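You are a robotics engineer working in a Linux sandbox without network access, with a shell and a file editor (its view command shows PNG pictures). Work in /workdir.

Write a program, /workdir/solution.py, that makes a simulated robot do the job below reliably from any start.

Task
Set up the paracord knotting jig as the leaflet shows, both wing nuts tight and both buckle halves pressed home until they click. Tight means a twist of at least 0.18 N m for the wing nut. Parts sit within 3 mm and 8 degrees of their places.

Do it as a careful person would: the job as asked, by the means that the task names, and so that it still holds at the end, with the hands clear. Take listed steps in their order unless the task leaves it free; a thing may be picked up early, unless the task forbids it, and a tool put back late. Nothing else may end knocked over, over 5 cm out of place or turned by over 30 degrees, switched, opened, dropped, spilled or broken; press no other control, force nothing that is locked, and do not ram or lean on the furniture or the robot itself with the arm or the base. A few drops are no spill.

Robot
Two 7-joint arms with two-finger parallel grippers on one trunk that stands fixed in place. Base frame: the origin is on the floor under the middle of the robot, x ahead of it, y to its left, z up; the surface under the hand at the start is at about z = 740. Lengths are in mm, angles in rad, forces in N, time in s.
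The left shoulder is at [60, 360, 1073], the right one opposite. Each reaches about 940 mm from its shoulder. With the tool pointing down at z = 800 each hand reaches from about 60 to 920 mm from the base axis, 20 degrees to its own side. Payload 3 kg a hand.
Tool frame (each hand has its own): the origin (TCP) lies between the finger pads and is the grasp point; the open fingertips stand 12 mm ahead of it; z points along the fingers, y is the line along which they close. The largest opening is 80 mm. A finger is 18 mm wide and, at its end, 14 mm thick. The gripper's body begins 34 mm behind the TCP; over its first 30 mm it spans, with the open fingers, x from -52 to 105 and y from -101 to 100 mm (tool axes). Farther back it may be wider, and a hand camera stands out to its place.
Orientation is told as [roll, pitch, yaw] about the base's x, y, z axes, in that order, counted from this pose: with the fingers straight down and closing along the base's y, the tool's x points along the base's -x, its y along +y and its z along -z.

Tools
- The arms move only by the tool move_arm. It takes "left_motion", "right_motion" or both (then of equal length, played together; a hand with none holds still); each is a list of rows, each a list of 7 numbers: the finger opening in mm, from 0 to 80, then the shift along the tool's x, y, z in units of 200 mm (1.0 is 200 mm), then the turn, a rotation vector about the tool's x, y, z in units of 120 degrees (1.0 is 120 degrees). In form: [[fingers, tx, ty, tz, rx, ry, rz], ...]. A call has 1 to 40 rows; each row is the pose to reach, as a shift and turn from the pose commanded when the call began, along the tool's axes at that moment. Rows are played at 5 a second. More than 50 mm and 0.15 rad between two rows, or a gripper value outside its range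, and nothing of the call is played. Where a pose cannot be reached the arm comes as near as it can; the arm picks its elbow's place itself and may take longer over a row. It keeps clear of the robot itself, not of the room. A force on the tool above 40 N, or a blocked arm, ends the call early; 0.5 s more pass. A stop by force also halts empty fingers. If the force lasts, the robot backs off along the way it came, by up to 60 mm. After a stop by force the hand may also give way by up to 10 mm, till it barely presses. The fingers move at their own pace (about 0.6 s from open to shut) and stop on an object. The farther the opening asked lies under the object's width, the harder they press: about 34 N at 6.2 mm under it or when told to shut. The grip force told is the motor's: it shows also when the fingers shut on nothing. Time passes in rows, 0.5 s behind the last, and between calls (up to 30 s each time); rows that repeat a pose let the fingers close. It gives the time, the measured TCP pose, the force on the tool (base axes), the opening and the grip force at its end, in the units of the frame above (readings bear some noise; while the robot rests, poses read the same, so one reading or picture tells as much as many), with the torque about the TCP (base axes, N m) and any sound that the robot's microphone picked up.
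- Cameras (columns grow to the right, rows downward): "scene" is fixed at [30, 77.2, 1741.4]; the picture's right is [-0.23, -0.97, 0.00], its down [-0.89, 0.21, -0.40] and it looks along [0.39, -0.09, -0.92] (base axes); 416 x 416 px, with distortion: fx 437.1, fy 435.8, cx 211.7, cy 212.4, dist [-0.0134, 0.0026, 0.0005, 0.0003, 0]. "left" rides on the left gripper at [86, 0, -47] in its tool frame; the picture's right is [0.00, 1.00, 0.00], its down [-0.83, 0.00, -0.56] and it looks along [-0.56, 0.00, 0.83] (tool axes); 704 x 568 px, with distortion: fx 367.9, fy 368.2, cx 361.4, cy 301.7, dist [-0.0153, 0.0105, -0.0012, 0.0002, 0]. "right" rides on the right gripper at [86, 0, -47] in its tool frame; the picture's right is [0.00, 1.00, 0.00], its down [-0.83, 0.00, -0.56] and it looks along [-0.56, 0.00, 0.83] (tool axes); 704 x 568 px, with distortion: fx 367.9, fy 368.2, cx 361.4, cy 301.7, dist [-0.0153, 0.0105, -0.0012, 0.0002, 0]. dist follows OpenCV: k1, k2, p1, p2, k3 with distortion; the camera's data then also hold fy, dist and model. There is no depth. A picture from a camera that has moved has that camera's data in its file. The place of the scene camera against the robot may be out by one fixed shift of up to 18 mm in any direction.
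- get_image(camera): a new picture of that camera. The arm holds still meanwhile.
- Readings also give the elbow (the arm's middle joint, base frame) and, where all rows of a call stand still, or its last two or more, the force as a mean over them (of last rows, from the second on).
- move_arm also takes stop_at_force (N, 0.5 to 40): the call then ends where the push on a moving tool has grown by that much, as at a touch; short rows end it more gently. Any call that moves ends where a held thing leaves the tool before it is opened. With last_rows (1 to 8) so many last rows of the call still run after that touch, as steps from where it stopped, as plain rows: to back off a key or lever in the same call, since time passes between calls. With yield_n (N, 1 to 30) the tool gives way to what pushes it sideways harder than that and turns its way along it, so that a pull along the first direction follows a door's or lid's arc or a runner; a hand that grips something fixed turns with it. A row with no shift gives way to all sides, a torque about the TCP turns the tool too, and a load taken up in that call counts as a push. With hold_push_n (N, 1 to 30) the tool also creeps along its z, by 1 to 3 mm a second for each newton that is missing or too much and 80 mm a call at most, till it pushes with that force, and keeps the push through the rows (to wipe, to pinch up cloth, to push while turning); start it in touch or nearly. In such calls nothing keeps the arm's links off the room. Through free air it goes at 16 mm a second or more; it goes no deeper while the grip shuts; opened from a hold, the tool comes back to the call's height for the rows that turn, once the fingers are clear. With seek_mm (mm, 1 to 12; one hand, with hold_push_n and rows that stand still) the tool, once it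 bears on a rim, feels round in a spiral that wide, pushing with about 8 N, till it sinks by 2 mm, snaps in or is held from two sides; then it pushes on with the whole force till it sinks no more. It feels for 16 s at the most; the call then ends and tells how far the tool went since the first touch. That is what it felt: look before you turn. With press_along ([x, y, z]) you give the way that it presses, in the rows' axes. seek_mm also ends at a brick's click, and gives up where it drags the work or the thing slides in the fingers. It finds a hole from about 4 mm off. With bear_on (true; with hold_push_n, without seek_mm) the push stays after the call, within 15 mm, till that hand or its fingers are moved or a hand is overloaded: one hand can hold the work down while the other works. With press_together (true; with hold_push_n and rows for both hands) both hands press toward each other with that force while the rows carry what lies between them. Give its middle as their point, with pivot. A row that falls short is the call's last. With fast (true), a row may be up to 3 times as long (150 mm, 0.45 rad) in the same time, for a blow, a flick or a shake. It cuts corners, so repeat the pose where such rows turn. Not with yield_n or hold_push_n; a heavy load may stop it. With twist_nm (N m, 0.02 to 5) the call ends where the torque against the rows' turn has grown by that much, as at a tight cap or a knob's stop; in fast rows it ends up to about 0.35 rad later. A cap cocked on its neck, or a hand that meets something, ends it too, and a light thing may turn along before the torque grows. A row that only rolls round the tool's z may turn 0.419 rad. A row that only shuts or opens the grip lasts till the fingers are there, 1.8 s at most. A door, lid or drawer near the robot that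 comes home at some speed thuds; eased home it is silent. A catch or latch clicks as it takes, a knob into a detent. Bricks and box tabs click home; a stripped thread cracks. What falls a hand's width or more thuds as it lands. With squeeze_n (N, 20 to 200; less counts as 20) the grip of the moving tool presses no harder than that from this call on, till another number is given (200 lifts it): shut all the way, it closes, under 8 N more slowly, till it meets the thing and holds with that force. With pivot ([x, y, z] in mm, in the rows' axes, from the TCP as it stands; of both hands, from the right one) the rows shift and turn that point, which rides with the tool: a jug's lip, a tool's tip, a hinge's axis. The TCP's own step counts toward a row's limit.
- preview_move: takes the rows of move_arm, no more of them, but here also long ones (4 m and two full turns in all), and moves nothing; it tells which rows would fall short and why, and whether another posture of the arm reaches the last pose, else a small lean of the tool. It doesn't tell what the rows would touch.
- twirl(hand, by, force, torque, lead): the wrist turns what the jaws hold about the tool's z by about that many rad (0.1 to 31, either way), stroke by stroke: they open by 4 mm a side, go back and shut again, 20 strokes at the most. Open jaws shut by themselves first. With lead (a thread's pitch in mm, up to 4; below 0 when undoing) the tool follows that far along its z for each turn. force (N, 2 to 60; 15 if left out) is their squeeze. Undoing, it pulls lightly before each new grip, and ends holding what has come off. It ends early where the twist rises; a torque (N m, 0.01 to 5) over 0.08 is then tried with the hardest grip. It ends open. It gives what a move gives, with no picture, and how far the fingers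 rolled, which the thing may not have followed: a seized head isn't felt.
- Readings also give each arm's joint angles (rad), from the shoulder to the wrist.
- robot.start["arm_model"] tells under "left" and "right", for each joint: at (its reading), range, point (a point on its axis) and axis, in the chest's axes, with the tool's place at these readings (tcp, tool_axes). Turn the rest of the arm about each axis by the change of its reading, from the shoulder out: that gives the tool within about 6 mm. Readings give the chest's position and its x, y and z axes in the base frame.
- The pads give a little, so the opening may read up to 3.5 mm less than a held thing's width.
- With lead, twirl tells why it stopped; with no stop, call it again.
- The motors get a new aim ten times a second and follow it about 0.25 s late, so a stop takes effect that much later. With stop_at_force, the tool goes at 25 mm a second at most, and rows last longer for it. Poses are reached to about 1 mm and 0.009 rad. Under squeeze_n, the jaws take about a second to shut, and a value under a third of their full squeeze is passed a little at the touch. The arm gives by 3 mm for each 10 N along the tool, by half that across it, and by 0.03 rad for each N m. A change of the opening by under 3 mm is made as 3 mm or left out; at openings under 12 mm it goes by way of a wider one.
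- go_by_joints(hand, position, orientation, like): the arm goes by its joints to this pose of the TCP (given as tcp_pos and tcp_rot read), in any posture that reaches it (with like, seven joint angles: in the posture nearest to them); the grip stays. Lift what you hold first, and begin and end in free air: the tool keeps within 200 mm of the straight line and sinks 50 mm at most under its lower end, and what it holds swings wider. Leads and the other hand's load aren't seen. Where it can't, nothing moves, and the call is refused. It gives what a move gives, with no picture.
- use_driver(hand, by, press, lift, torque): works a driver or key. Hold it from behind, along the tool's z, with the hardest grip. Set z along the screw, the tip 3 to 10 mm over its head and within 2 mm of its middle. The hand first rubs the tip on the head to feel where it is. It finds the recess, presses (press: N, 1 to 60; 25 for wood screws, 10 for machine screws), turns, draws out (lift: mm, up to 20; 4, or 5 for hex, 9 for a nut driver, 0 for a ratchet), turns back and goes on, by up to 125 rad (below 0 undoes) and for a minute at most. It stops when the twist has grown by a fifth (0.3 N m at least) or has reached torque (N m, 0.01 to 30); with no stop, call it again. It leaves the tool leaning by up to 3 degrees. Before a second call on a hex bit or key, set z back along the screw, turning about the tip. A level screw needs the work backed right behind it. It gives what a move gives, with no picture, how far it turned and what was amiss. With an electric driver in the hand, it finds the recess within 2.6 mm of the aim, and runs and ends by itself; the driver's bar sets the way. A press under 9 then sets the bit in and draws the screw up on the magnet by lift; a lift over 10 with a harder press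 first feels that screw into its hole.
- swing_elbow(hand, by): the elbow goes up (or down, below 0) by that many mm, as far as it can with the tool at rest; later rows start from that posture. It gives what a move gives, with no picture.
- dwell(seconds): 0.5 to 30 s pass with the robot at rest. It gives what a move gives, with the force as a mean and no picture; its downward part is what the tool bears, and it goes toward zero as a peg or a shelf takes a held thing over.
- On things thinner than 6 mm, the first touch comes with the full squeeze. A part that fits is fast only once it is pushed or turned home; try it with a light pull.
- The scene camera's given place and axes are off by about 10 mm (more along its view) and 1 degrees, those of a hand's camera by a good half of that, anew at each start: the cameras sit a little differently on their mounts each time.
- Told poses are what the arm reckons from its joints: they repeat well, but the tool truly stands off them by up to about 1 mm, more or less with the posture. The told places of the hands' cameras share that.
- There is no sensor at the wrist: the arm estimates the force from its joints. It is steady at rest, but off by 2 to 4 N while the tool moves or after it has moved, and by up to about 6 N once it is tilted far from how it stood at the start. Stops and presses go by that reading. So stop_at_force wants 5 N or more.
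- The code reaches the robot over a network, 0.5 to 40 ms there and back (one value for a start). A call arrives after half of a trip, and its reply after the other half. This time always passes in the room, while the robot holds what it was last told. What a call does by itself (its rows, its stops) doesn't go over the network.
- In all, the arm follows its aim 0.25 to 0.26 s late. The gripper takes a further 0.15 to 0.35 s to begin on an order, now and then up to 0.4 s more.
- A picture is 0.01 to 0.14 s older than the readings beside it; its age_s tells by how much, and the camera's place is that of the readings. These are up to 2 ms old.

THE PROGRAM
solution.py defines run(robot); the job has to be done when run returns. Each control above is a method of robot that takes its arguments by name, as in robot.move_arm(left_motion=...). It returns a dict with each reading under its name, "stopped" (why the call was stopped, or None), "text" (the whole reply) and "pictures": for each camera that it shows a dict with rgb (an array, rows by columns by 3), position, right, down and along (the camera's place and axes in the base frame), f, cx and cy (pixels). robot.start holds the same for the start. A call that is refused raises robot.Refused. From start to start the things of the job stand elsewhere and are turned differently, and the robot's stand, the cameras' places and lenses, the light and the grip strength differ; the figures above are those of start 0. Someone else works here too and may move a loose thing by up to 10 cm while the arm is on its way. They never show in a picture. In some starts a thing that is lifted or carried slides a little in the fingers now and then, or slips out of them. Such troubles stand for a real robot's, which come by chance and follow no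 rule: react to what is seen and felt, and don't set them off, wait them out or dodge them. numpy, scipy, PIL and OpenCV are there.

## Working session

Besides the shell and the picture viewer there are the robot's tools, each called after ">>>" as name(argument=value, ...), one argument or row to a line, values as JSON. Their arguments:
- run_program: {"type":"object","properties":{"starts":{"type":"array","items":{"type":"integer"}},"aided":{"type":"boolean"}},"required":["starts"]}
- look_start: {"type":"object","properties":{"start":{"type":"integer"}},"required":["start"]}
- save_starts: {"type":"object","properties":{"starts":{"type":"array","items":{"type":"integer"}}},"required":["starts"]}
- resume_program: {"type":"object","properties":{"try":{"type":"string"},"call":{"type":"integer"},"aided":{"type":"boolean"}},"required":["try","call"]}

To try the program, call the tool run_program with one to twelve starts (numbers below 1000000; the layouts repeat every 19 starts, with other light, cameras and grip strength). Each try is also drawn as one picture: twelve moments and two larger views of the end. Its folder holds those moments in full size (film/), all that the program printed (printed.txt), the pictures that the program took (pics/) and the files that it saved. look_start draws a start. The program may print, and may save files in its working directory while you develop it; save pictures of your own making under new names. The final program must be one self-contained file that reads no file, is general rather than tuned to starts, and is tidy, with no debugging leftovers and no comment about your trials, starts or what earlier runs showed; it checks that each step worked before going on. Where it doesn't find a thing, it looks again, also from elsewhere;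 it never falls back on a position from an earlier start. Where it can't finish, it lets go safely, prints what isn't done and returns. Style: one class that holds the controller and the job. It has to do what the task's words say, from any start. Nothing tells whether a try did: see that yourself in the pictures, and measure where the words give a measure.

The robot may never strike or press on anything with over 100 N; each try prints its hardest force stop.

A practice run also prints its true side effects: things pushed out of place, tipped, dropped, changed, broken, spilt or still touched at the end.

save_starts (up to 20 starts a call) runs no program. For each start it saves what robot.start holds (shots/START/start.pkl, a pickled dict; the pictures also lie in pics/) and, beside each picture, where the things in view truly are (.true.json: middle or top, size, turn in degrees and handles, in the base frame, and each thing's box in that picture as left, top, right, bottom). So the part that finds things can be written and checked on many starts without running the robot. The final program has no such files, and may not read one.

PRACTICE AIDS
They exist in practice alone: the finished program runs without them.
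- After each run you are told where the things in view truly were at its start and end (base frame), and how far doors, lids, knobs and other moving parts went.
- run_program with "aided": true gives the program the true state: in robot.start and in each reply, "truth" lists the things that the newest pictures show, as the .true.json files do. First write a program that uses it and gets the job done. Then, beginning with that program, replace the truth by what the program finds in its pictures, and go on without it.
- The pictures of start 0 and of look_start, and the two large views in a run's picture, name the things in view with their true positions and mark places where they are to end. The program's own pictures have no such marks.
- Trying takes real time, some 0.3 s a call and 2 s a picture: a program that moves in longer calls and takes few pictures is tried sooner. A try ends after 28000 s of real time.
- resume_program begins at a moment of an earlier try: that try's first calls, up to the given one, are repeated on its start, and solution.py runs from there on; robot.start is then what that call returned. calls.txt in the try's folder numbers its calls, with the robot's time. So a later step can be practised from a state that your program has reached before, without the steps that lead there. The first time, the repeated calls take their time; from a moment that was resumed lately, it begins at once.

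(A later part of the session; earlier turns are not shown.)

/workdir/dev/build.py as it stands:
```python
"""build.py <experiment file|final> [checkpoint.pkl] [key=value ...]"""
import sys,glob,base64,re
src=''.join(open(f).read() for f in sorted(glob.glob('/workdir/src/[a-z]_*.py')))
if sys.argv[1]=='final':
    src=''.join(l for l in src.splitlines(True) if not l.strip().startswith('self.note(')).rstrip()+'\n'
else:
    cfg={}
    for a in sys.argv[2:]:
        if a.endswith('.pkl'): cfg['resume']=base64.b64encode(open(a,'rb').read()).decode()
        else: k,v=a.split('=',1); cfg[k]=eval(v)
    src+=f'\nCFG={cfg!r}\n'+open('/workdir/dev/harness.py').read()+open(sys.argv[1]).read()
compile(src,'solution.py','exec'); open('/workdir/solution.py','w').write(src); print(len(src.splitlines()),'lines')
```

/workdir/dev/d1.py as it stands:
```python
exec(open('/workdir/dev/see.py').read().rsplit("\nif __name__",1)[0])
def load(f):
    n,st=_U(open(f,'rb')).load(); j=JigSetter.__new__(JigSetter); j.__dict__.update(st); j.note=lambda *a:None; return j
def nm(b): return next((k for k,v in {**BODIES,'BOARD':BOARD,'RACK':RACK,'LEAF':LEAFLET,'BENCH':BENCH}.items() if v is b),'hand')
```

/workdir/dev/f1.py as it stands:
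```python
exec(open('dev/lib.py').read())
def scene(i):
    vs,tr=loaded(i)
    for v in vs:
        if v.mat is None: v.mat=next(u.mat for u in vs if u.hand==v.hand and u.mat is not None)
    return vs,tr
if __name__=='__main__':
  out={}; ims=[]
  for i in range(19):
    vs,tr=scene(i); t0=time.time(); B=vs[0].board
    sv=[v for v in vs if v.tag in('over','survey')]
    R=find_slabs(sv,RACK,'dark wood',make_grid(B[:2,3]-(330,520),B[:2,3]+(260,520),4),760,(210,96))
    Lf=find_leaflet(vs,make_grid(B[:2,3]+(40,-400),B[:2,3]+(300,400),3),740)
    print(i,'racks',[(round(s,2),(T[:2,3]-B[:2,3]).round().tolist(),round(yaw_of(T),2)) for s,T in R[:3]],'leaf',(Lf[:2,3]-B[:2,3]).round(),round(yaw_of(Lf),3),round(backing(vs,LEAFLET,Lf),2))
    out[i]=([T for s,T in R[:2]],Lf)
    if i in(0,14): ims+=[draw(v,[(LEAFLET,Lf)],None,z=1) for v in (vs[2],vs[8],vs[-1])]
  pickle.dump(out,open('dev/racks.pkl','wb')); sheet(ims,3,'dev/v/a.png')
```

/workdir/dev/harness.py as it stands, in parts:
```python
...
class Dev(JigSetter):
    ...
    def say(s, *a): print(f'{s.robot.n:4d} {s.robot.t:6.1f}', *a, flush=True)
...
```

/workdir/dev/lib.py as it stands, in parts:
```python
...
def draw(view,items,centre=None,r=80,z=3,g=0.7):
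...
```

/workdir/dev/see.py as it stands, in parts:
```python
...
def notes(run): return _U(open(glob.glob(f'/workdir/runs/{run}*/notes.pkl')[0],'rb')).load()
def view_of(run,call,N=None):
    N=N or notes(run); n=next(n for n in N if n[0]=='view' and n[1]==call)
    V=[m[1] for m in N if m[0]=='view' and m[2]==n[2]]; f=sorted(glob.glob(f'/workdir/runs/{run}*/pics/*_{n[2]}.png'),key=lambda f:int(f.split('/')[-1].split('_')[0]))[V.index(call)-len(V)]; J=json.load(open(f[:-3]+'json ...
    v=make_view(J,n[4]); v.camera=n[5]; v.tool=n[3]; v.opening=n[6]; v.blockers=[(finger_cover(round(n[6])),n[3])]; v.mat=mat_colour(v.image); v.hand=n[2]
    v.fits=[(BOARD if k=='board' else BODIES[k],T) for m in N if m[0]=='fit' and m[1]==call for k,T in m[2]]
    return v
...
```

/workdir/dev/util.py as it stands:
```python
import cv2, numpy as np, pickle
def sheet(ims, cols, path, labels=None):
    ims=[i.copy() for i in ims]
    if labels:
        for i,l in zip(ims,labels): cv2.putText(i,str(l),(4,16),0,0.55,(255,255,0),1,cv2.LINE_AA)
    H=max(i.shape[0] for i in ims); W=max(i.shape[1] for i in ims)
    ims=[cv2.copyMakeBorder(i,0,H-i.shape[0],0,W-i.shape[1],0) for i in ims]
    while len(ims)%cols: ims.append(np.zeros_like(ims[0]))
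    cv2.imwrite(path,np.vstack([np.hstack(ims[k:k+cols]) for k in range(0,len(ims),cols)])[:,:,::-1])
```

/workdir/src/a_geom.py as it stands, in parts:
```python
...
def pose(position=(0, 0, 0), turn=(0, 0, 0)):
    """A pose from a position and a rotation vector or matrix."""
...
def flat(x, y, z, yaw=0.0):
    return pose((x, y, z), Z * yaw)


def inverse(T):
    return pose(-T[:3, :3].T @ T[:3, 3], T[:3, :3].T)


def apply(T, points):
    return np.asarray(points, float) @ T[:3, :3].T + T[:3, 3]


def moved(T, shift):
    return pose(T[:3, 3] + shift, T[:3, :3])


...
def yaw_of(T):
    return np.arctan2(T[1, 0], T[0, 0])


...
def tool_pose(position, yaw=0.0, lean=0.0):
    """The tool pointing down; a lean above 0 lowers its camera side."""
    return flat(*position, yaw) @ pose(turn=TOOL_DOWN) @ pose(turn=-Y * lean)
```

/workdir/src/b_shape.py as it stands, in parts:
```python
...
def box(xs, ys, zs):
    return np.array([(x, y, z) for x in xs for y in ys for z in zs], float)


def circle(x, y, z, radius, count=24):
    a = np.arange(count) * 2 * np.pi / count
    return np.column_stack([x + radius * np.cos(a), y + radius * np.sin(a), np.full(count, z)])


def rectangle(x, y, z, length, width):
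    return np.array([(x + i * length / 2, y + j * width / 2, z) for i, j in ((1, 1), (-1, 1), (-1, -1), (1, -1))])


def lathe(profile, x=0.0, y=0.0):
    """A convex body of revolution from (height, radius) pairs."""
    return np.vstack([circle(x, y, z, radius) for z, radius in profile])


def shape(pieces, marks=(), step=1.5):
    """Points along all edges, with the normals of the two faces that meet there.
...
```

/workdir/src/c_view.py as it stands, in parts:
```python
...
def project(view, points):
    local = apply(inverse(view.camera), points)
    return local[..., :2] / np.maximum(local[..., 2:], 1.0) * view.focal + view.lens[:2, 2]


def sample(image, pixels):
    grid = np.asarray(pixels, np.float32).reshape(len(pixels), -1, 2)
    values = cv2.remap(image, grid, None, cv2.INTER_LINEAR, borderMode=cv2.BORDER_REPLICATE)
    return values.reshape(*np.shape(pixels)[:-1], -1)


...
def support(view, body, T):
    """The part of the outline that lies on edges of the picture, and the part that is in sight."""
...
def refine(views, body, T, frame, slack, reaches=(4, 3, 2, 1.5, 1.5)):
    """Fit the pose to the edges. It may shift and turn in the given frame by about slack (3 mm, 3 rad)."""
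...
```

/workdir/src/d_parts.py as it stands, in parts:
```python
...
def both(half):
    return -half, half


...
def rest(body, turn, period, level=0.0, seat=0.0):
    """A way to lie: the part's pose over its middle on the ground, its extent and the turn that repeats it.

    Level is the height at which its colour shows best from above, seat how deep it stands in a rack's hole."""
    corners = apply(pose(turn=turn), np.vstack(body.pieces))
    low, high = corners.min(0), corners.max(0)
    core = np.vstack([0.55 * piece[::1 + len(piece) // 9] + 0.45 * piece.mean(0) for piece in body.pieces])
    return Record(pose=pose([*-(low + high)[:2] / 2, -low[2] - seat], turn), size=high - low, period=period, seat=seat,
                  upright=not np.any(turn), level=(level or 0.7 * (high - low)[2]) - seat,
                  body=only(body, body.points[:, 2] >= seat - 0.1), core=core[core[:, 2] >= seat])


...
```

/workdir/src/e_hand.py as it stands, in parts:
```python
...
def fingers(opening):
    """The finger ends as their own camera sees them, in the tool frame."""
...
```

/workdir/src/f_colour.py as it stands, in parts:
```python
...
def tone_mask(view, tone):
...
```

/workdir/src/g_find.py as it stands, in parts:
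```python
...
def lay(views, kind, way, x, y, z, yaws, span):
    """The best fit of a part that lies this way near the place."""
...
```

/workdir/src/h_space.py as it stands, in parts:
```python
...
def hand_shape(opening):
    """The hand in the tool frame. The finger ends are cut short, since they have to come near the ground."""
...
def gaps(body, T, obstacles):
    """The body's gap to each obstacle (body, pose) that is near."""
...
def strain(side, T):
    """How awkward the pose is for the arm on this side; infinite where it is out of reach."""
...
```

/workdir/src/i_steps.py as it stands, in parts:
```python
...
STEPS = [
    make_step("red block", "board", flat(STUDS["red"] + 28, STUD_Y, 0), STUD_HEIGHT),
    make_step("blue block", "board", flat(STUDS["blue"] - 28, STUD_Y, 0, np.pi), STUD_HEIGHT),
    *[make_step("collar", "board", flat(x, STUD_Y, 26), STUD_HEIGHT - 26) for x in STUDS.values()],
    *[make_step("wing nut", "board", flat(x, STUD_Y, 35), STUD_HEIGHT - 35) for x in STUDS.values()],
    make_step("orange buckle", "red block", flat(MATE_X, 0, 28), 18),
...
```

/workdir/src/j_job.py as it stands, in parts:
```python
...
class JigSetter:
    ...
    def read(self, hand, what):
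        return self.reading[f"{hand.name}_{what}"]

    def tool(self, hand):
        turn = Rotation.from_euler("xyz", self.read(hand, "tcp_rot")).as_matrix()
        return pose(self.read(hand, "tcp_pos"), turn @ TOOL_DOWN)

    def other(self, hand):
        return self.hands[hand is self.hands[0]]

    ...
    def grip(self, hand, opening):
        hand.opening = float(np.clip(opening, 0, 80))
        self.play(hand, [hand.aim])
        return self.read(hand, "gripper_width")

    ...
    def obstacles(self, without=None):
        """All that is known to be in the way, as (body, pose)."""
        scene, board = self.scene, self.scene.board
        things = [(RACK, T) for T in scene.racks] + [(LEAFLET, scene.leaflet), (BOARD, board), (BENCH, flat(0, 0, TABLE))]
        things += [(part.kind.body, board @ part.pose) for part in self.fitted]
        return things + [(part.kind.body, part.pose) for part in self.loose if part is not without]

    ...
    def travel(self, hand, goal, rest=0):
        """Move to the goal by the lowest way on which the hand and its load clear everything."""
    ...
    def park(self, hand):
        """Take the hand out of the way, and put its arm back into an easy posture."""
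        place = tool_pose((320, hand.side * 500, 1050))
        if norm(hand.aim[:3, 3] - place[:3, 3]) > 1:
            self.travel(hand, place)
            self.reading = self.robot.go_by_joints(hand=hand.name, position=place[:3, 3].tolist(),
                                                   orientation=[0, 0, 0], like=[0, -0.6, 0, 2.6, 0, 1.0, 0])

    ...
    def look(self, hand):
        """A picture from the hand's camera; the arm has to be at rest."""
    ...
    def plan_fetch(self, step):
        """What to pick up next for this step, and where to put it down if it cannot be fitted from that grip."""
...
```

View /workdir/dev/v/a.png

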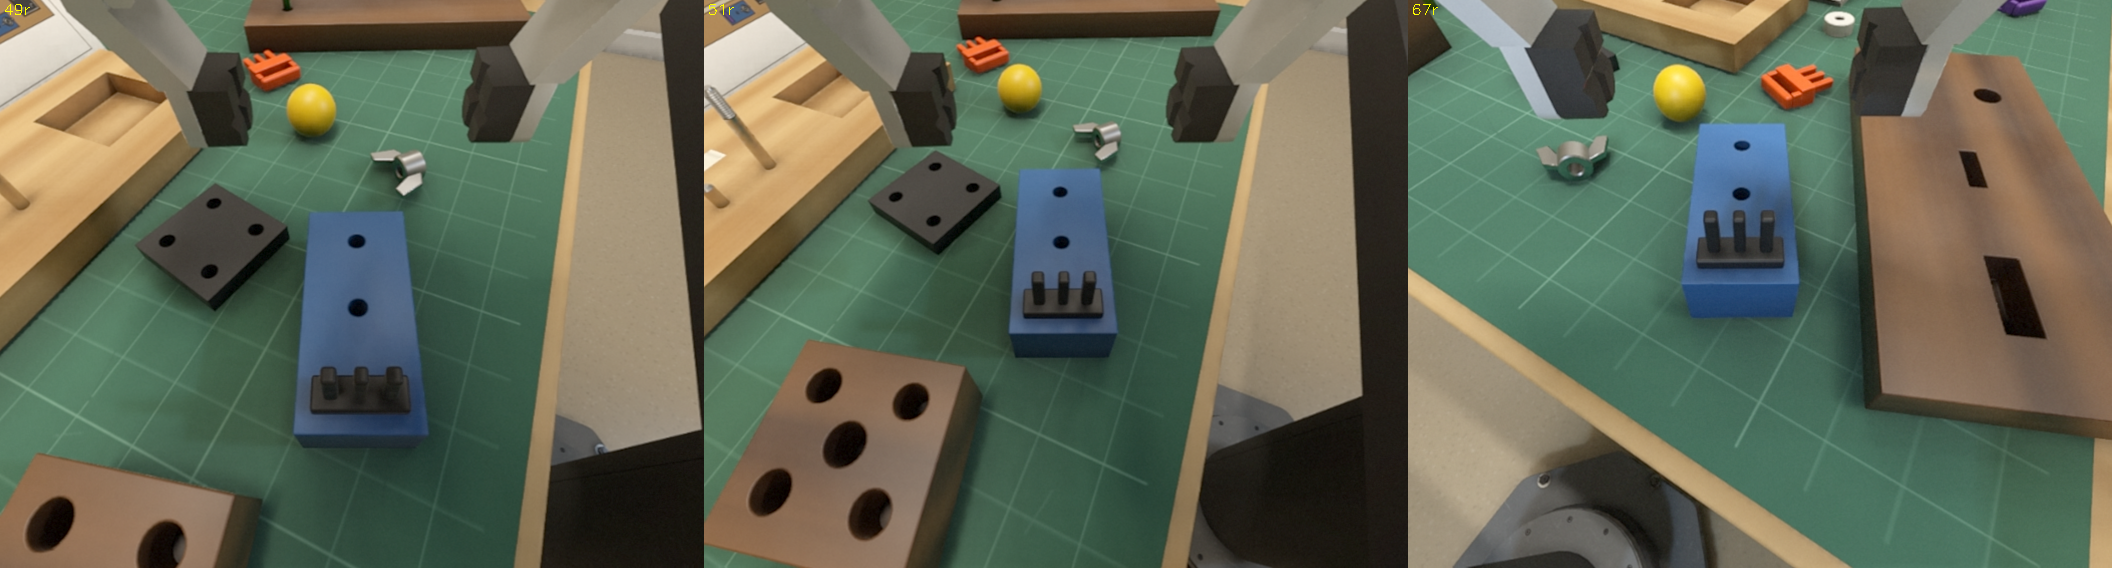

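```bash
cd /workdir && export OMP_NUM_THREADS=1 OPENBLAS_NUM_THREADS=1 && python - <<'E'
exec(open('dev/d1.py').read())
j=load('runs/018_start1/ck47.pkl')
b=[p for p in j.loose if p.kind.name=='blue block'][0]; print(b.pose[:3,3],np.degrees(yaw_of(b.pose)),b.score)
p=j.plan_fetch(STEPS[1]); print(p.grip.place,p.fitting is None)
v=view_of('018',49)
f=lay([v],b.kind,b.way,*b.pose[:3,3],yaw_of(b.pose)+np.array([0,-.07,.07]),4); print(f.score,f.pose[:3,3],np.degrees(yaw_of(f.pose)))
print(v.tool[:3,3])
for c in (51,67):
    v=view_of('018',c); print(v.tool[:3,3])
E
ls runs/018_start1
```

```text
[334.86  53.15 740.26] 112.89064451183448 0.49156598238557137
(-24, 22) False
0.2613116369978408 [335.21  53.19 740.26] 112.80247964223707
[345.2  30.4 831.4]
[332.   63.1 839.2]
[ 330.7 -146.4  830.4]
calls.txt
ck47.pkl
film
film.png
notes.pkl
pics
printed.txt
solution.py
```

View /workdir/runs/018_start1/film.png

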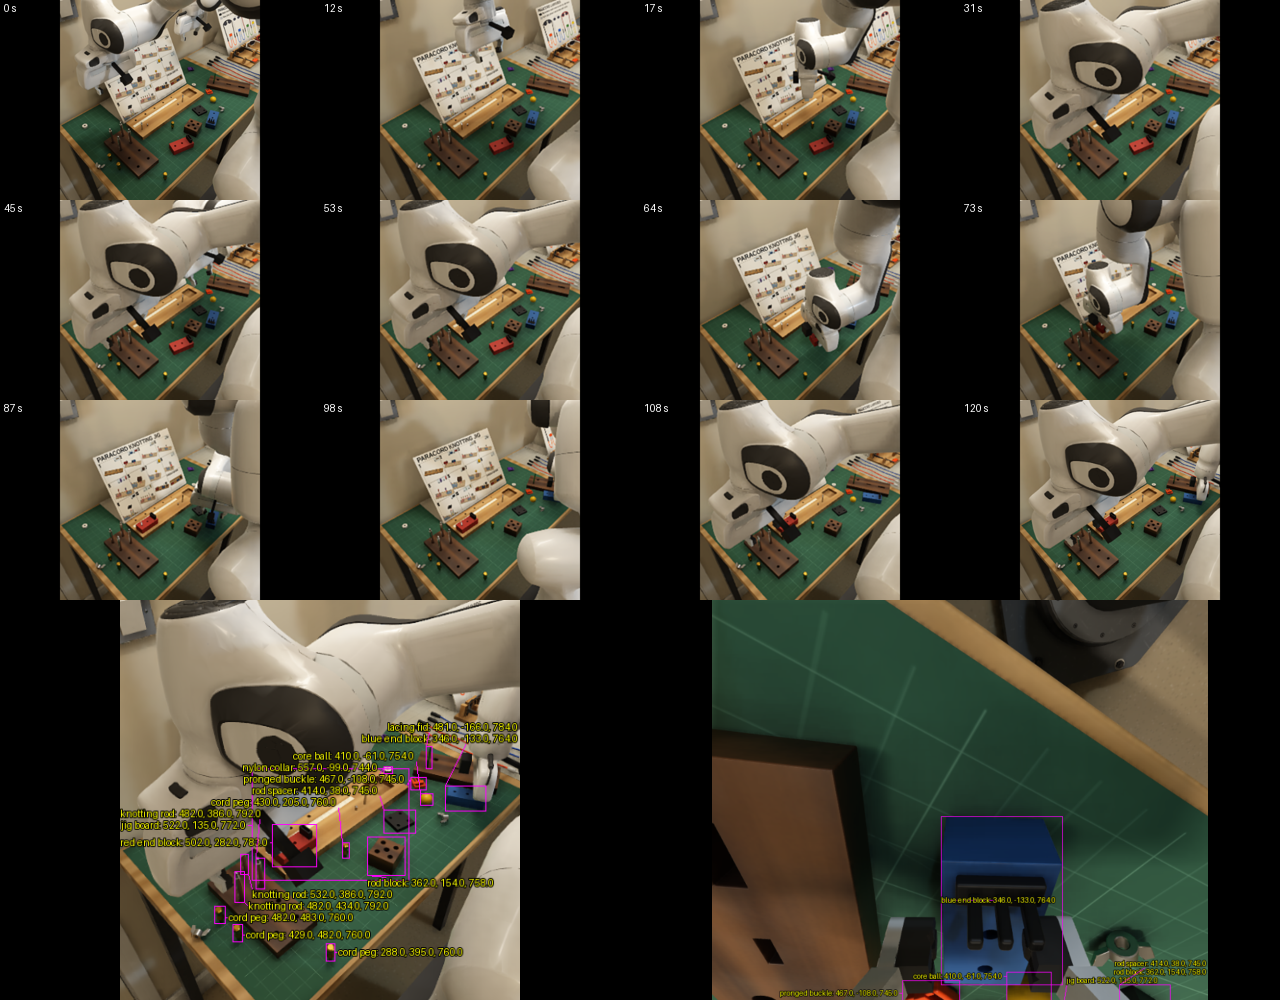

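```bash
cd /workdir && export OMP_NUM_THREADS=1 OPENBLAS_NUM_THREADS=1 && python - <<'E'
exec(open('dev/d1.py').read())
j=load('runs/018_start1/ck47.pkl')
b=[p for p in j.loose if p.kind.name=='blue block'][0]
ims=[]
for c,T in ((49,b.pose),(51,b.pose),(67,flat(352,-135,740.3,np.radians(-152)))):
  v=view_of('018',c)
  for fl in (0,np.pi):
    f=lay([v],b.kind,b.way,*T[:3,3],yaw_of(T)+fl+np.array([0,-.07,.07]),4)
    px=project(v,apply(f.pose,b.way.core)); tone_mask(v,'blue')
    print(c,fl,f.score,support(v,b.way.body,f.pose),f.pose[:3,3],np.degrees(yaw_of(f.pose)),v.mat,np.median(sample(v.fields['log'],px),0))
    if fl==0: ims.append(draw(v,[(b.way.body,f.pose)],f.pose[:3,3],r=150,z=2))
sheet(ims,3,'dev/v/a.png')
E
```

```text
49 0 0.2613116369978408 (np.float64(0.5226232739956816), np.float64(1.0)) [335.21  53.19 740.26] 112.80247964223707 [41.1  69.19 50.44] [-1.38  0.52  0.18]
49 3.141592653589793 0.3660486512749871 (np.float64(0.3660486512749871), np.float64(1.0)) [335.24  53.12 740.26] -67.18747654589949 [41.1  69.19 50.44] [0.24 0.05 0.67]
51 0 0.3313658023950259 (np.float64(0.6094083187791683), np.float64(1.0)) [335.01  53.21 740.26] 112.78491935287553 [38.83 66.04 48.24] [-1.72  0.49  0.19]
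51 3.141592653589793 0.4020413044600025 (np.float64(0.4020413044600025), np.float64(1.0)) [335.06  53.12 740.26] -67.2216652844899 [38.83 66.04 48.24] [0.38 0.04 0.21]
67 0 0.4610885428223882 (np.float64(0.5982699702825967), np.float64(1.0)) [ 352.2  -135.35  740.3 ] -149.92707206777274 [47.12 83.77 64.86] [-1.34  0.4   0.36]
67 3.141592653589793 0.37846835107824384 (np.float64(0.37846835107824384), np.float64(1.0)) [ 352.27 -135.31  740.3 ] 30.062976454201465 [47.12 83.77 64.86] [0.29 0.05 0.41]
```

View /workdir/dev/v/a.png

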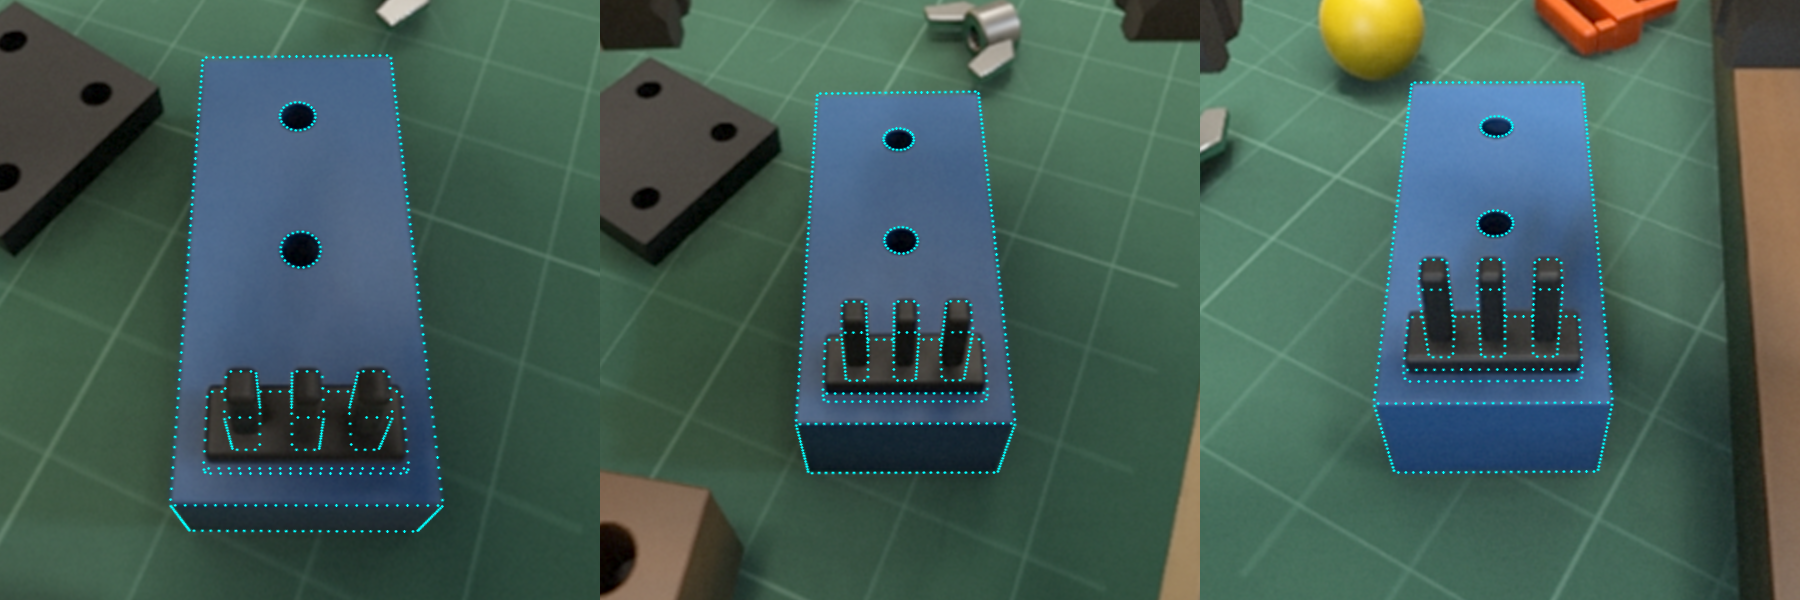

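```bash
cd /workdir && sed -n 60,90p dev/lib.py; cat dev/m8.py | head -50; cat dev/f2.py | head -40
```

```text
        st=np.zeros(len(free))
        for wd in (2,1.3,1):
            t=w*edge_trust(o-J@st,s,reach*wd); A=J.T*t@J+np.diag(1/sig**2)
            st=np.linalg.solve(A,J.T@(t*o)-dr/sig**2)
        for k,d in zip(free,st): P[k]+=d
    r=o-J@st; sd=np.sqrt(np.diag(np.linalg.inv(A)))
    if not quiet: print('rms',np.sqrt(np.average(r**2,weights=t)).round(3),'trust',(t.sum()/w.sum()).round(2),' '.join(f'{k}={P[k]:.4f}' if k.startswith('a') else f'{k}={P[k]:.2f}±{e:.2f}' for k,e in zip(free,sd)))
    return P
NOM=pose((86,0,-47),np.array([[0,1,0],[-0.8268,0,-0.5624],[-0.5624,0,0.8268]]).T); NOM=pose(NOM[:3,3],turn_of(NOM))
def shots_of(D,h):
    """views with rigid tool poses (old datasets had unsettled readings)"""
    E=[e for e in D if e[1]==h]; vs=[make_view(e[3],told_pose(e[3])) for e in E]
    off=np.mean([(v.told@inverse(NOM))[:3,3]-e[2][h+'_tcp_pos'] for v,e in zip(vs,E)],0)
    for v,e in zip(vs,E):
        v.told=moved(v.told,-off); v.camera=v.told; v.tool=v.told@inverse(NOM); v.w=e[2][h+'_gripper_width']; v.tag=e[0]
        v.truth=(e[4]['things'] if isinstance(e[4],dict) else e[4]) if len(e)>4 else None
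    return vs
def truth_of(D):
    out=[]
    for e in D:
        for t in (e[4]['things'] if isinstance(e[4],dict) else e[4]):
            if not any(o['name']==t['name'] and norm(np.array(o['centre'])-t['centre'])<3 for o in out): out.append(t)
    return out
def loaded(i):
    C=pickle.load(open('/workdir/dev/cal19.pkl','rb')); D=data(i); out=[]
    for h in ('left','right'):
        for v in shots_of(D,h):
            v.camera=v.told@C[i,h][0]; v.hand=h; v.opening=v.w; v.blockers=[(finger_cover(v.w),v.tool)]; v.board=C[i,h][1]; v.mat=mat_colour(v.image); out.append(v)
    return out,truth_of(D)
exec(open("dev/m7.py").read().rsplit("\nif __name__",1)[0])
def collar(P): return shape([lathe([(0,P['r']-P['c']),(P['c'],P['r']),(P['H']-P['c'],P['r']),(P['H'],P['r']-P['c'])])],[circle(0,0,P['H']-.3,P['hr'])],1)
def rod(P): return shape([lathe([(0,P['r']-P['c']),(P['c'],P['r']),(P['z1'],P['r'])]),lathe([(P['z1'],P['rt']),(P['z2'],P['rt']),(P['top'],P['re'])])],[],1)
def fid(P): return shape([lathe([(0,P['r']-P['c']),(P['c'],P['r']),(P['z1'],P['r']),(P['top'],P['re'])])],[],1)
def ball(P): return shape([lathe([(P['r']*(1-np.cos(a)),P['r']*np.sin(a)+1e-3) for a in np.linspace(0,np.pi,13)])],[],1)
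M.update(collar=(collar,dict(r=11,H=9,c=.8,hr=3.5)),rod=(rod,dict(r=5,c=1,z1=83,rt=3,z2=93.5,top=95,re=1.8)),fid=(fid,dict(r=2.75,c=.6,z1=66,top=79,re=.7)),ball=(ball,dict(r=14.4)))
ims=[]
for (name,hand),vs in group('014')+group('016'):
    f,P=M[name]; op=[v for v in vs if v.tag=='open']; t=op[-1].tool[:3,3]; z=745. if name in('rod','fid') else 740.
    if z>741:
        for v in vs: v.blockers.append((shape([box((0,999),(-999,999),(700,760))],step=500),np.eye(4)))
    P=dict(P,x=t[0],y=t[1]); sh=[u for u in vs if u.tag=='shut']
    Tf=lambda P,v:(v.tool@inverse(sh[0].tool) if v.tag=='held' else np.eye(4))@flat(P['x'],P['y'],z)
    use=[v for v in vs if v.tag=='open' or v.tag=='held' and name!='peg']
    build=lambda P:[(v,b,Tf(P,v)) for b in [f(P)] for v in use]
    P=icp(P,['x','y'],build,(7,5,3),quiet=True)
    print(name,hand,end=' '); P=icp(P,list(P),build,(5,3,2,2,1.5),prior={k:1.5 for k in P})
    b=f(P)
    if z>741:
      for v in vs:
        T0=Tf(P,v); F=pose(T0[:3,3],v.tool[:3,:3]); T=refine([v],b,T0,F,[3,3,0,0,0,0]); U=refine([v],b,T0,F,[3,3,0,0.03,0.03,0])
        print('  ',v.call,v.tag,'h %.0f'%(v.tool[2,3]-740),'shift in tool axes',(inverse(F)@T)[:3,3],'| free',(inverse(F)@U)[:3,3],np.degrees(turn_of(inverse(T0)@U)),'in tool',(inverse(v.tool)@T)[:3,3])
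        if v.tag in('held') or v is op[-1] or v is op[1] or v is op[3]: ims.append(draw(v,[(b,T0)],apply(T0,b.points.mean(0)+Z*12),r=150,z=2.4)[:,150:-150])
sheet(ims,4,'dev/v/a.png')
exec(open('dev/f1.py').read().split("if __name__")[0])
NAMES={'red end block':'red block','blue end block':'blue block','nylon collar':'collar','rod block':'rod block','knotting rod':'rod','cord peg':'peg','core ball':'ball','rod spacer':'spacer','lacing fid':'fid','pronged buckle':'orange buckle','socket buckle':'purple buckle','wing nut':'wing nut'}
ORDER=['red block','blue block','rod block','spacer','ball','collar','orange buckle','purple buckle','peg','fid','rod','wing nut']
RL=pickle.load(open('dev/racks.pkl','rb'))
def survey(i):
    vs,tr=scene(i); B=vs[0].board; racks,Lf=RL[i]
    sv=[v for v in vs if v.tag in('over','survey')]
    for v in sv: v.blockers.append((LEAFLET,Lf))
    g=make_grid(B[:2,3]-(300,490),B[:2,3]+(290,470),2)
    M,half=find_mat(sv,make_grid(B[:2,3]-(450,650),B[:2,3]+(450,650),4),740)
    sc=Record(board=B,racks=racks,mat=M,mat_half=half,leaflet=Lf)
    region=inside(M,half+70,g.places)&~inside(Lf@pose((90,0,0)),(90,212),g.places)
    ch=[]
    for n in ORDER: ch+=find_parts(sv,KINDS[n],KINDS[n].count,g,sc,region,ch)
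    return sv,tr,sc,ch
def mid(c): return apply(c.pose@inverse(c.way.pose),(0,0,c.way.size[2]/2))
if __name__=='__main__':
  for i in map(int,sys.argv[1:]):
    t0=time.time(); sv,tr,sc,ch=survey(i); line=[]
    for n in KINDS:
        T=[np.array(t['centre']) for t in tr if NAMES.get(t['name'])==n]; out=[]; mine=[c for c in ch if c.kind.name==n]
        for c in mine:
            d=min([norm(t-mid(c)) for t in T],default=None)
            out.append(f"{int(c.score*100)}{'S' if c.way.seat else '' if c.way.upright else 'L'}{'' if d is None else '' if d<3 else 'x' if d>12 else '~'}")
        line.append(n[:3]+' '+','.join(out)+' MISSING'*(KINDS[n].count-len(mine)))
    print(i,'|'.join(line),round(time.time()-t0),flush=True)
    pickle.dump((sc,[(c.kind.name,c.score,c.pose,[w is c.way for w in c.kind.rests].index(True)) for c in ch]),open(f'dev/v/F{i}.pkl','wb'))
```

```bash
cd /workdir && python - <<'E'
p='src/d_parts.py'; s=open(p).read()
s=s.replace('''    core = np.vstack([0.55 * piece[::1 + len(piece) // 9] + 0.45 * piece.mean(0) for piece in body.pieces])
''','''    volumes = np.array([ConvexHull(piece).volume for piece in body.pieces])
    core = np.vstack([0.55 * piece[::1 + len(piece) // 9] + 0.45 * piece.mean(0)
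                      for piece, share in zip(body.pieces, volumes / volumes.max()) if share > 0.1])
''')
open(p,'w').write(s)
E
cat > dev/x5.py <<'E'
def experiment(j):
    for name,at in (('red block',(34,0,36)),('blue block',(34,0,36)),('orange buckle',(0,0,19)),('purple buckle',(0,0,16)),('wing nut',(0,0,10)),('spacer',(0,0,5))):
        part=min((p for p in j.loose if p.kind.name==name),key=lambda p:abs(p.pose[1,3])); pt=apply(part.pose,at)
        h=j.hands[int(pt[1]<30)]; j.park(j.other(h)); n=0
        for yaw in np.arange(8)*np.pi/4:
            for lean in (0.25*(-1)**int(round(yaw*4/np.pi)),):
                cam=tool_pose((0,0,0),yaw,lean)@h.camera; T=tool_pose(pt-135*cam[:3,2]-cam[:3,3],yaw,lean)
                if strain(h.side,T)>5 or gaps(hand_shape(80),T,j.obstacles()).min()<12: continue
                try: j.travel(h,T,rest=4)
                except RuntimeError as e: print(e); continue
                v=j.look(h); j.notes.append(('fit',v.call,[(name,part.pose)])); n+=1
        j.say(name,h.name,n)
E
python dev/build.py dev/x5.py runs/017_start1/ck32.pkl
```

```text
1448 lines
```

>>> resume_program(
  try="017_start1",
  call=32,
)

```text
start 1: the program ran to its end; ended at 197 s after 72 calls; force stops 0; side effects: none; picture: runs/019_start1/film.png
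truly, at the start (base frame, mm): jig board middle [522.0, 135.0, 772.0], turned -91.0 degrees; red end block middle [338.0, 253.0, 763.0], turned -109.0 degrees; nylon collar middle [701.0, 462.0, 744.0], turned 14.0 degrees; blue end block middle [335.0, 53.0, 764.0], turned 113.0 degrees; nylon collar middle [557.0, -99.0, 744.0], turned 39.0 degrees; rod block middle [362.0, 154.0, 758.0], turned -167.0 degrees; knotting rod middle [532.0, 434.0, 792.0], turned -90.0 degrees; cord peg middle [288.0, 395.0, 760.0], turned -73.0 degrees; knotting rod middle [532.0, 386.0, 792.0], turned -90.0 degrees; cord peg middle [429.0, 482.0, 760.0], turned 172.0 degrees; knotting rod middle [482.0, 434.0, 792.0], turned -90.0 degrees; cord peg middle [482.0, 483.0, 760.0], turned 24.0 degrees; knotting rod middle [482.0, 386.0, 792.0], turned -90.0 degrees; cord peg middle [430.0, 205.0, 760.0], turned -177.0 degrees; core ball middle [410.0, -61.0, 754.0], turned 58.0 degrees; rod spacer middle [414.0, 38.0, 745.0], turned -103.0 degrees
truly, at the end (base frame, mm): jig board middle [522.0, 135.0, 772.0], turned -91.0 degrees; red end block middle [338.0, 253.0, 763.0], turned -109.0 degrees; nylon collar middle [701.0, 462.0, 744.0], turned 14.0 degrees; blue end block middle [335.0, 53.0, 764.0], turned 113.0 degrees; nylon collar middle [557.0, -99.0, 744.0], turned 39.0 degrees; rod block middle [362.0, 154.0, 758.0], turned -167.0 degrees; knotting rod middle [532.0, 434.0, 792.0], turned -90.0 degrees; cord peg middle [288.0, 395.0, 760.0], turned -73.0 degrees; knotting rod middle [532.0, 386.0, 792.0], turned -90.0 degrees; cord peg middle [429.0, 482.0, 760.0], turned 172.0 degrees; knotting rod middle [482.0, 434.0, 792.0], turned -90.0 degrees; cord peg middle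 [482.0, 483.0, 760.0], turned 24.0 degrees; knotting rod middle [482.0, 386.0, 792.0], turned -90.0 degrees; cord peg middle [430.0, 205.0, 760.0], turned -177.0 degrees; core ball middle [410.0, -61.0, 754.0], turned 58.0 degrees; rod spacer middle [414.0, 38.0, 745.0], turned -103.0 degrees
  40   70.2 red block left 3
  54   96.1 blue block left 7
  62  112.3 orange buckle right 3
  74  136.7 purple buckle right 6
  88  164.8 wing nut right 7
 104  197.3 spacer left 7
```

```bash
cd /workdir && export OMP_NUM_THREADS=1 OPENBLAS_NUM_THREADS=1 && cat > dev/m9.py <<'E'
exec(open('dev/d1.py').read())
N=notes('019'); G={}
for n in N:
    if n[0]=='fit':
        v=view_of('019',n[1],N); v.blockers=[(fingers(v.opening),v.tool)]; G.setdefault(n[2][0][0],[]).append((v,n[2][0][1]))
if __name__=='__main__':
  ims=[]
  for name,at in (('red block',(34,0,36)),('blue block',(34,0,36)),('orange buckle',(0,0,19)),('purple buckle',(0,0,16)),('wing nut',(0,0,10))):
    vs=G[name]; sel=[vs[i] for i in np.linspace(0,len(vs)-1,4).round().astype(int)] if len(vs)>3 else vs+[vs[0]]
    for v,T in sel: ims.append(draw(v,[],apply(T,at),r=72,z=2.6,g=0.5))
  sheet(ims,4,'dev/v/a.png')
E
python dev/m9.py
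```

```text
(no output)
```

View /workdir/dev/v/a.png

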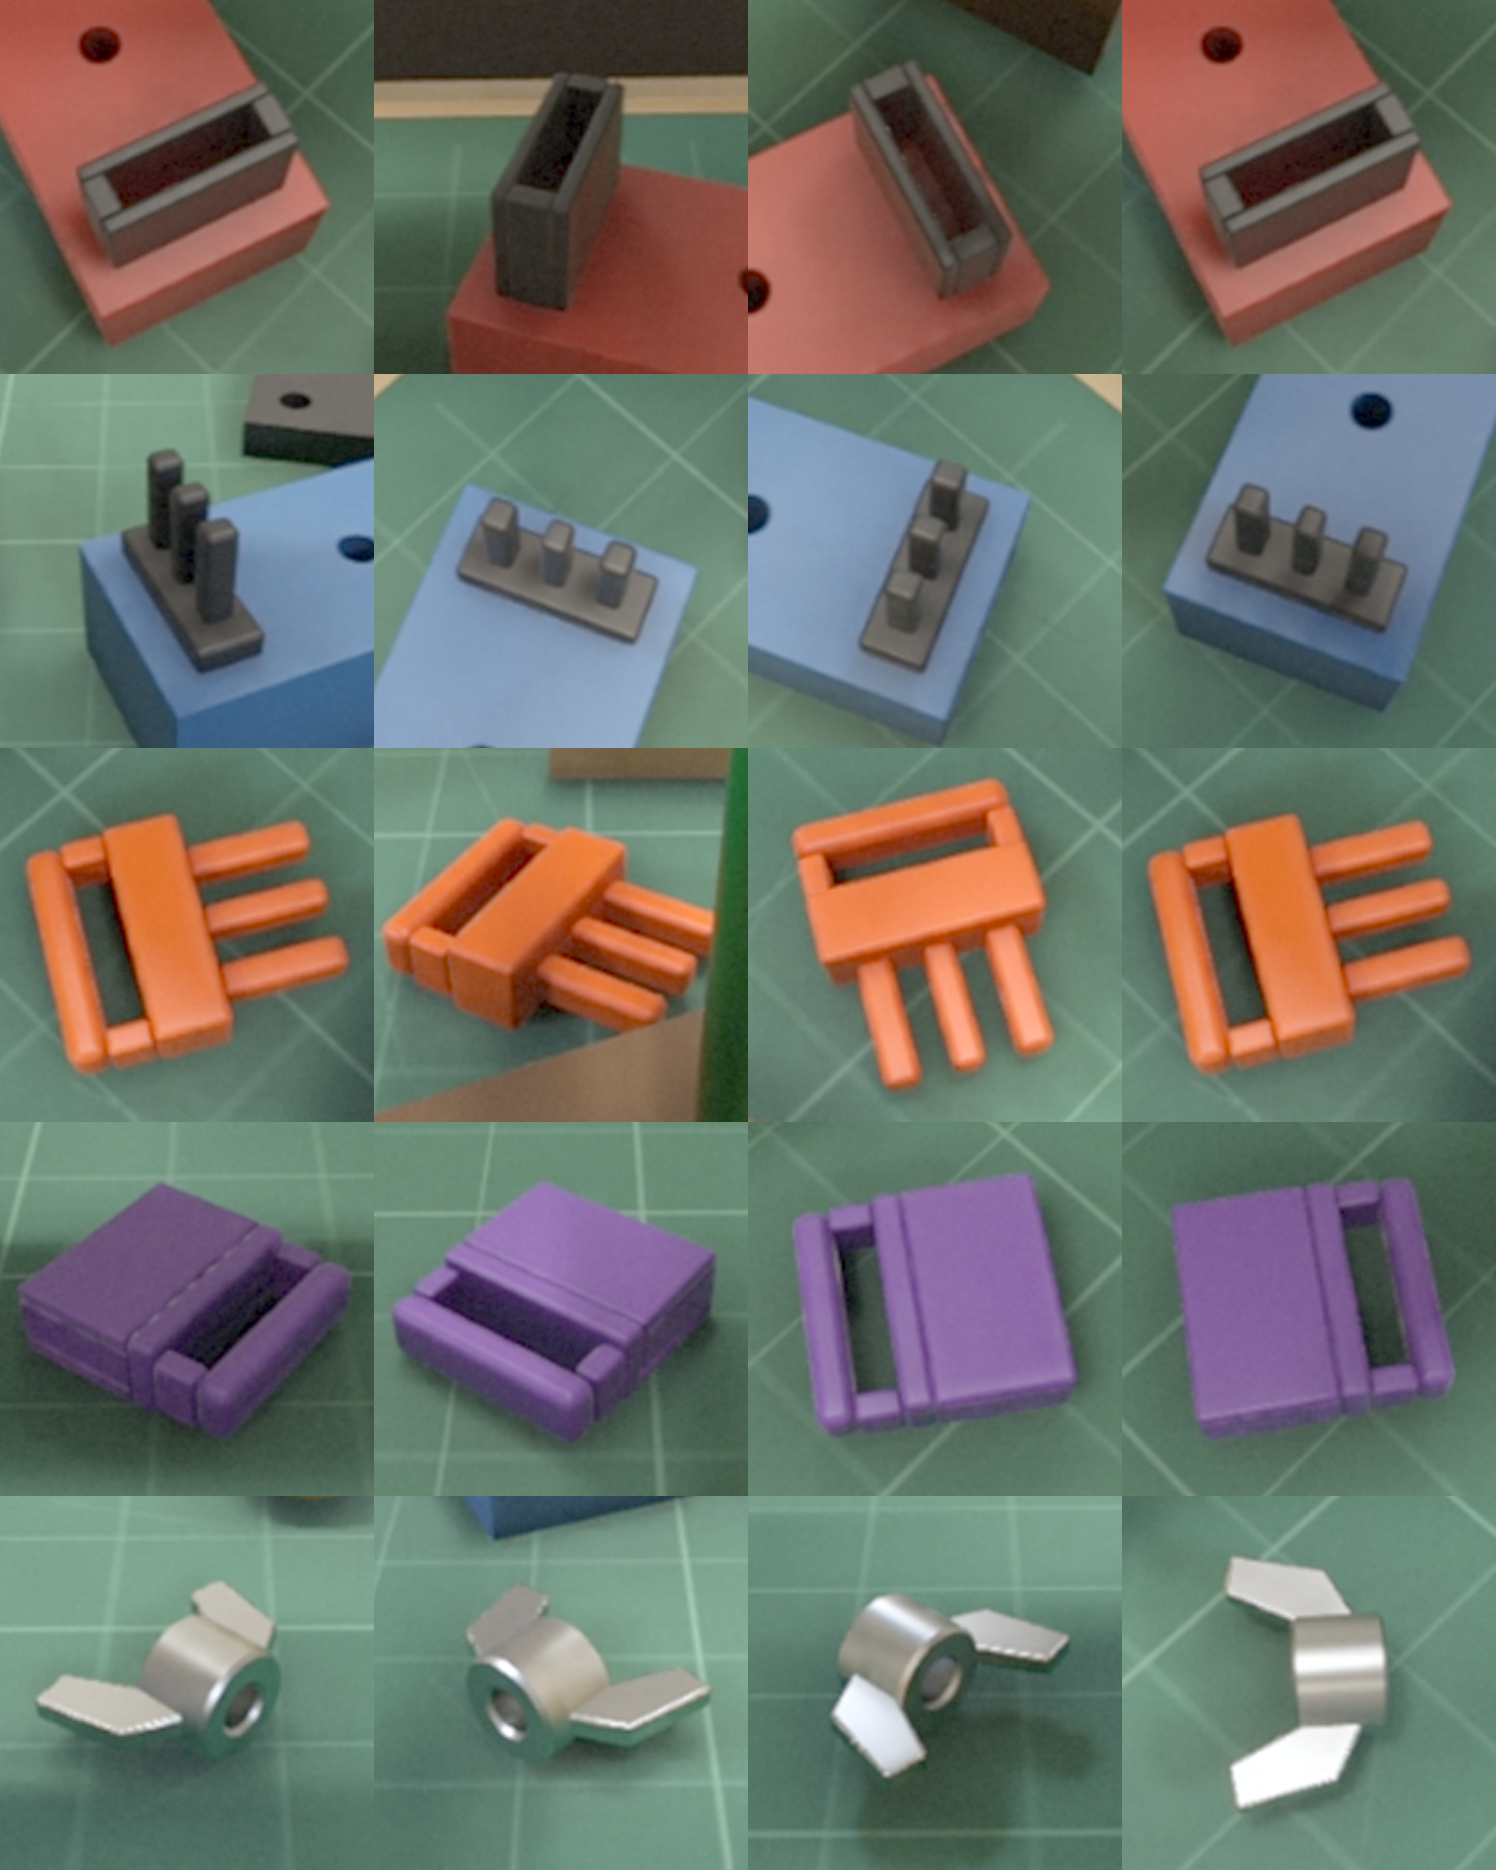

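```bash
cd /workdir && export OMP_NUM_THREADS=1 OPENBLAS_NUM_THREADS=1 && cat > dev/m10.py <<'E'
exec(open('dev/m9.py').read().rsplit("\nif __name__",1)[0])
def pr(x,P,zs): return [box((x-P['px'],x+P['px']),(y-w,y+w),zs) for y,w in ((-P['pp'],P['pw']),(0,P['pm']),(P['pp'],P['pw']))]
def loop(z,P): return [box(both(P['lx']),(s*P['ly'],s*P['by']),(z,P['l1'])) for s in (1,-1)]+[box(both(P['tx']),both(P['by']),(P['l1'],P['top']))]
def blk(P): return box(both(P['L']),both(P['W']),(0,P['H']))
def holes(P): return [circle(x,0,P['H'],3.6) for x in (P['h1'],P['h2'])]
M={'red block':(lambda P:shape([blk(P),box((P['m']-P['bx'],P['m']+P['bx']),both(P['by']),(P['H'],P['top']))],holes(P)+[rectangle(P['m'],0,P['top'],P['sx'],P['sy'])]),dict(L=44,W=20,H=26,h1=-28,h2=2,m=34,bx=5.3,by=15,top=46,sx=6.4,sy=23.5),(34,0,36)),
'blue block':(lambda P:shape([blk(P),box((P['m']-P['bx'],P['m']+P['bx']),both(P['by']),(P['H'],P['z1']))]+pr(P['m'],P,(P['z1'],P['top'])),holes(P)),dict(L=44,W=20,H=26,h1=-28,h2=2,m=33.5,bx=5.3,by=15,z1=29.5,top=47,px=2.5,pp=8.8,pw=2,pm=1.7),(34,0,36)),
'orange buckle':(lambda P:shape([box(both(P['bx']),both(P['by']),(P['z1'],P['z2']))]+pr(0,P,(0,P['z1']))+loop(P['z2'],P),step=1),dict(bx=5.2,by=14.9,z1=17,z2=27,px=2.5,pp=8.8,pw=2,pm=1.7,lx=4.3,ly=11.7,l1=33,tx=3.7,top=37.5),(0,0,19)),
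'purple buckle':(lambda P:shape([box(both(P['bx']),both(P['by']),(0,P['z2']))]+loop(P['z2'],P),step=1),dict(bx=5.2,by=14.9,z2=22.3,lx=4.3,ly=11.7,l1=28.3,tx=3.7,top=32.8),(0,0,16)),
'wing nut':(lambda P:shape([lathe([(0,P['r']-P['c']),(P['c'],P['r']),(P['H']-P['c'],P['r']),(P['H'],P['r']-P['c'])])]+[np.array([(x,s*r,z) for r,z in [(6.5,P['z0']),(P['r1'],P['z1']),(P['r2'],P['z2']),(P['r3'],P['z3']),(6.5,P['z4'])] for x in both(P['t'])]) for s in (1,-1)],step=1),dict(r=7,c=.5,H=11.5,z0=2.4,r1=14.9,z1=6.7,r2=17.8,z2=19,r3=12.5,z3=20.2,z4=9,t=1.3),(0,0,10)),
'spacer':(lambda P:shape([box(both(P['L']),both(P['L']),(0,P['H']))],[circle(i*P['p'],j*P['p'],P['H'],P['r']) for i in (1,-1) for j in (1,-1)]),dict(L=25,H=10,p=14.5,r=3.75),(0,0,5))}
ims=[]
for name,(f,P,at) in M.items():
    vs=G[name]; T0=vs[0][1]; lying=abs(T0[2,2])<.5
    P=dict(P,x=0,y=0,az=0,**(dict(z=0,aroll=0,atip=0) if lying else {}))
    Tf=lambda P:moved(pose(T0[:3,3])@flat(0,0,0,P['az'])@pose(turn=T0[:3,:3])@pose(turn=Y*P.get('atip',0))@flat(0,0,0,P.get('aroll',0)),(P['x'],P['y'],P.get('z',0)))
    build=lambda P:[(v,b,Tf(P)) for b in [f(P)] for v,_ in vs]
    P=icp(P,['x','y','az'],build,(7,5,3),quiet=True)
    print(name,T0[2,3].round(1),end=' '); P=icp(P,list(P),build,(5,3,2,2,1.5),prior={k:1.5 for k in P if k[0]!='a'})
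    for v,_ in (vs[0],vs[len(vs)//2]): ims.append(draw(v,[(f(P),Tf(P))],apply(Tf(P),at),r=72,z=2.6,g=0.5))
    print('   per view',[tuple((inverse(F)@refine([v],f(P),Tf(P),F,[3,3,0,0,0,.03]))[:2,3].round(1).tolist()) for v,_ in vs for F in [pose(Tf(P)[:3,3],v.tool[:3,:3]@pose(turn=Y*0)[:3,:3]) if 0 else flat(*Tf(P)[:3,3],yaw_of(v.tool))]])
sheet(ims,4,'dev/v/a.png')
E
python dev/m10.py | sed 's/±0\.[0-2][0-9]//g'
```

```text
red block 740.3 rms 0.281 trust 0.61 L=43.91 W=19.87 H=25.74 h1=-27.93 h2=2.02 m=33.00 bx=5.11 by=14.77 top=45.70 sx=6.64 sy=23.35 x=0.57 y=-0.59 az=-0.0032
   per view [(0.0, -0.0), (-0.0, 0.0), (-0.1, -0.0)]
blue block 740.3 rms 0.331 trust 0.5 L=43.70 W=19.84 H=26.00 h1=-27.85 h2=2.04 m=32.89 bx=5.08 by=14.62 z1=31.41 top=47.70 px=2.14 pp=8.71 pw=1.88 pm=1.65 x=0.27 y=0.20 az=-0.0017
   per view [(-0.2, 0.0), (-0.1, -0.3), (-0.3, -0.3), (0.2, -0.1), (-0.0, 0.0), (0.0, -0.1), (-0.0, 0.1)]
orange buckle 745.5 rms 0.408 trust 0.47 bx=5.19 by=14.77 z1=16.44 z2=26.20 px=1.76 pp=8.74 pw=2.14 pm=1.94 lx=3.55 ly=11.72 l1=32.39 tx=2.99 top=36.81 x=-0.10 y=0.29 az=0.0064 z=0.60 aroll=0.0125 atip=-0.0083
   per view [(-0.2, 0.1), (0.1, 0.0), (-0.1, -0.1)]
purple buckle 745.5 rms 0.344 trust 0.49 bx=5.01 by=14.81 z2=21.73 lx=3.62 ly=11.62 l1=27.82 tx=2.94 top=32.60 x=-0.01 y=-0.25 az=-0.0040 z=0.92 aroll=0.0031 atip=0.0035
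   per view [(0.3, -0.0), (-0.1, -0.1), (0.0, 0.1), (-0.0, 0.0), (-0.1, -0.1), (-0.2, -0.1)]
wing nut 747.3 rms 0.404 trust 0.44 r=7.36 c=0.32 H=10.91 z0=2.48 r1=14.63 z1=6.77 r2=17.53 z2=19.13 r3=12.10 z3=20.00 z4=8.85 t=0.18 x=0.36 y=0.16 az=-0.0088 z=2.50 aroll=-0.0046 atip=-0.0037
   per view [(0.1, -0.1), (-0.3, -0.1), (0.1, 0.0), (-0.3, 0.1), (0.4, 0.0), (-0.2, -0.1), (-0.2, 0.1)]
spacer 740.3 rms 0.279 trust 0.52 L=24.91 H=9.90 p=14.47 r=3.78 x=0.39 y=0.31 az=-0.0028
   per view [(0.1, 0.0), (-0.1, -0.0), (-0.1, -0.0), (0.2, 0.0), (-0.2, -0.1), (-0.0, 0.0), (-0.2, -0.1)]
```

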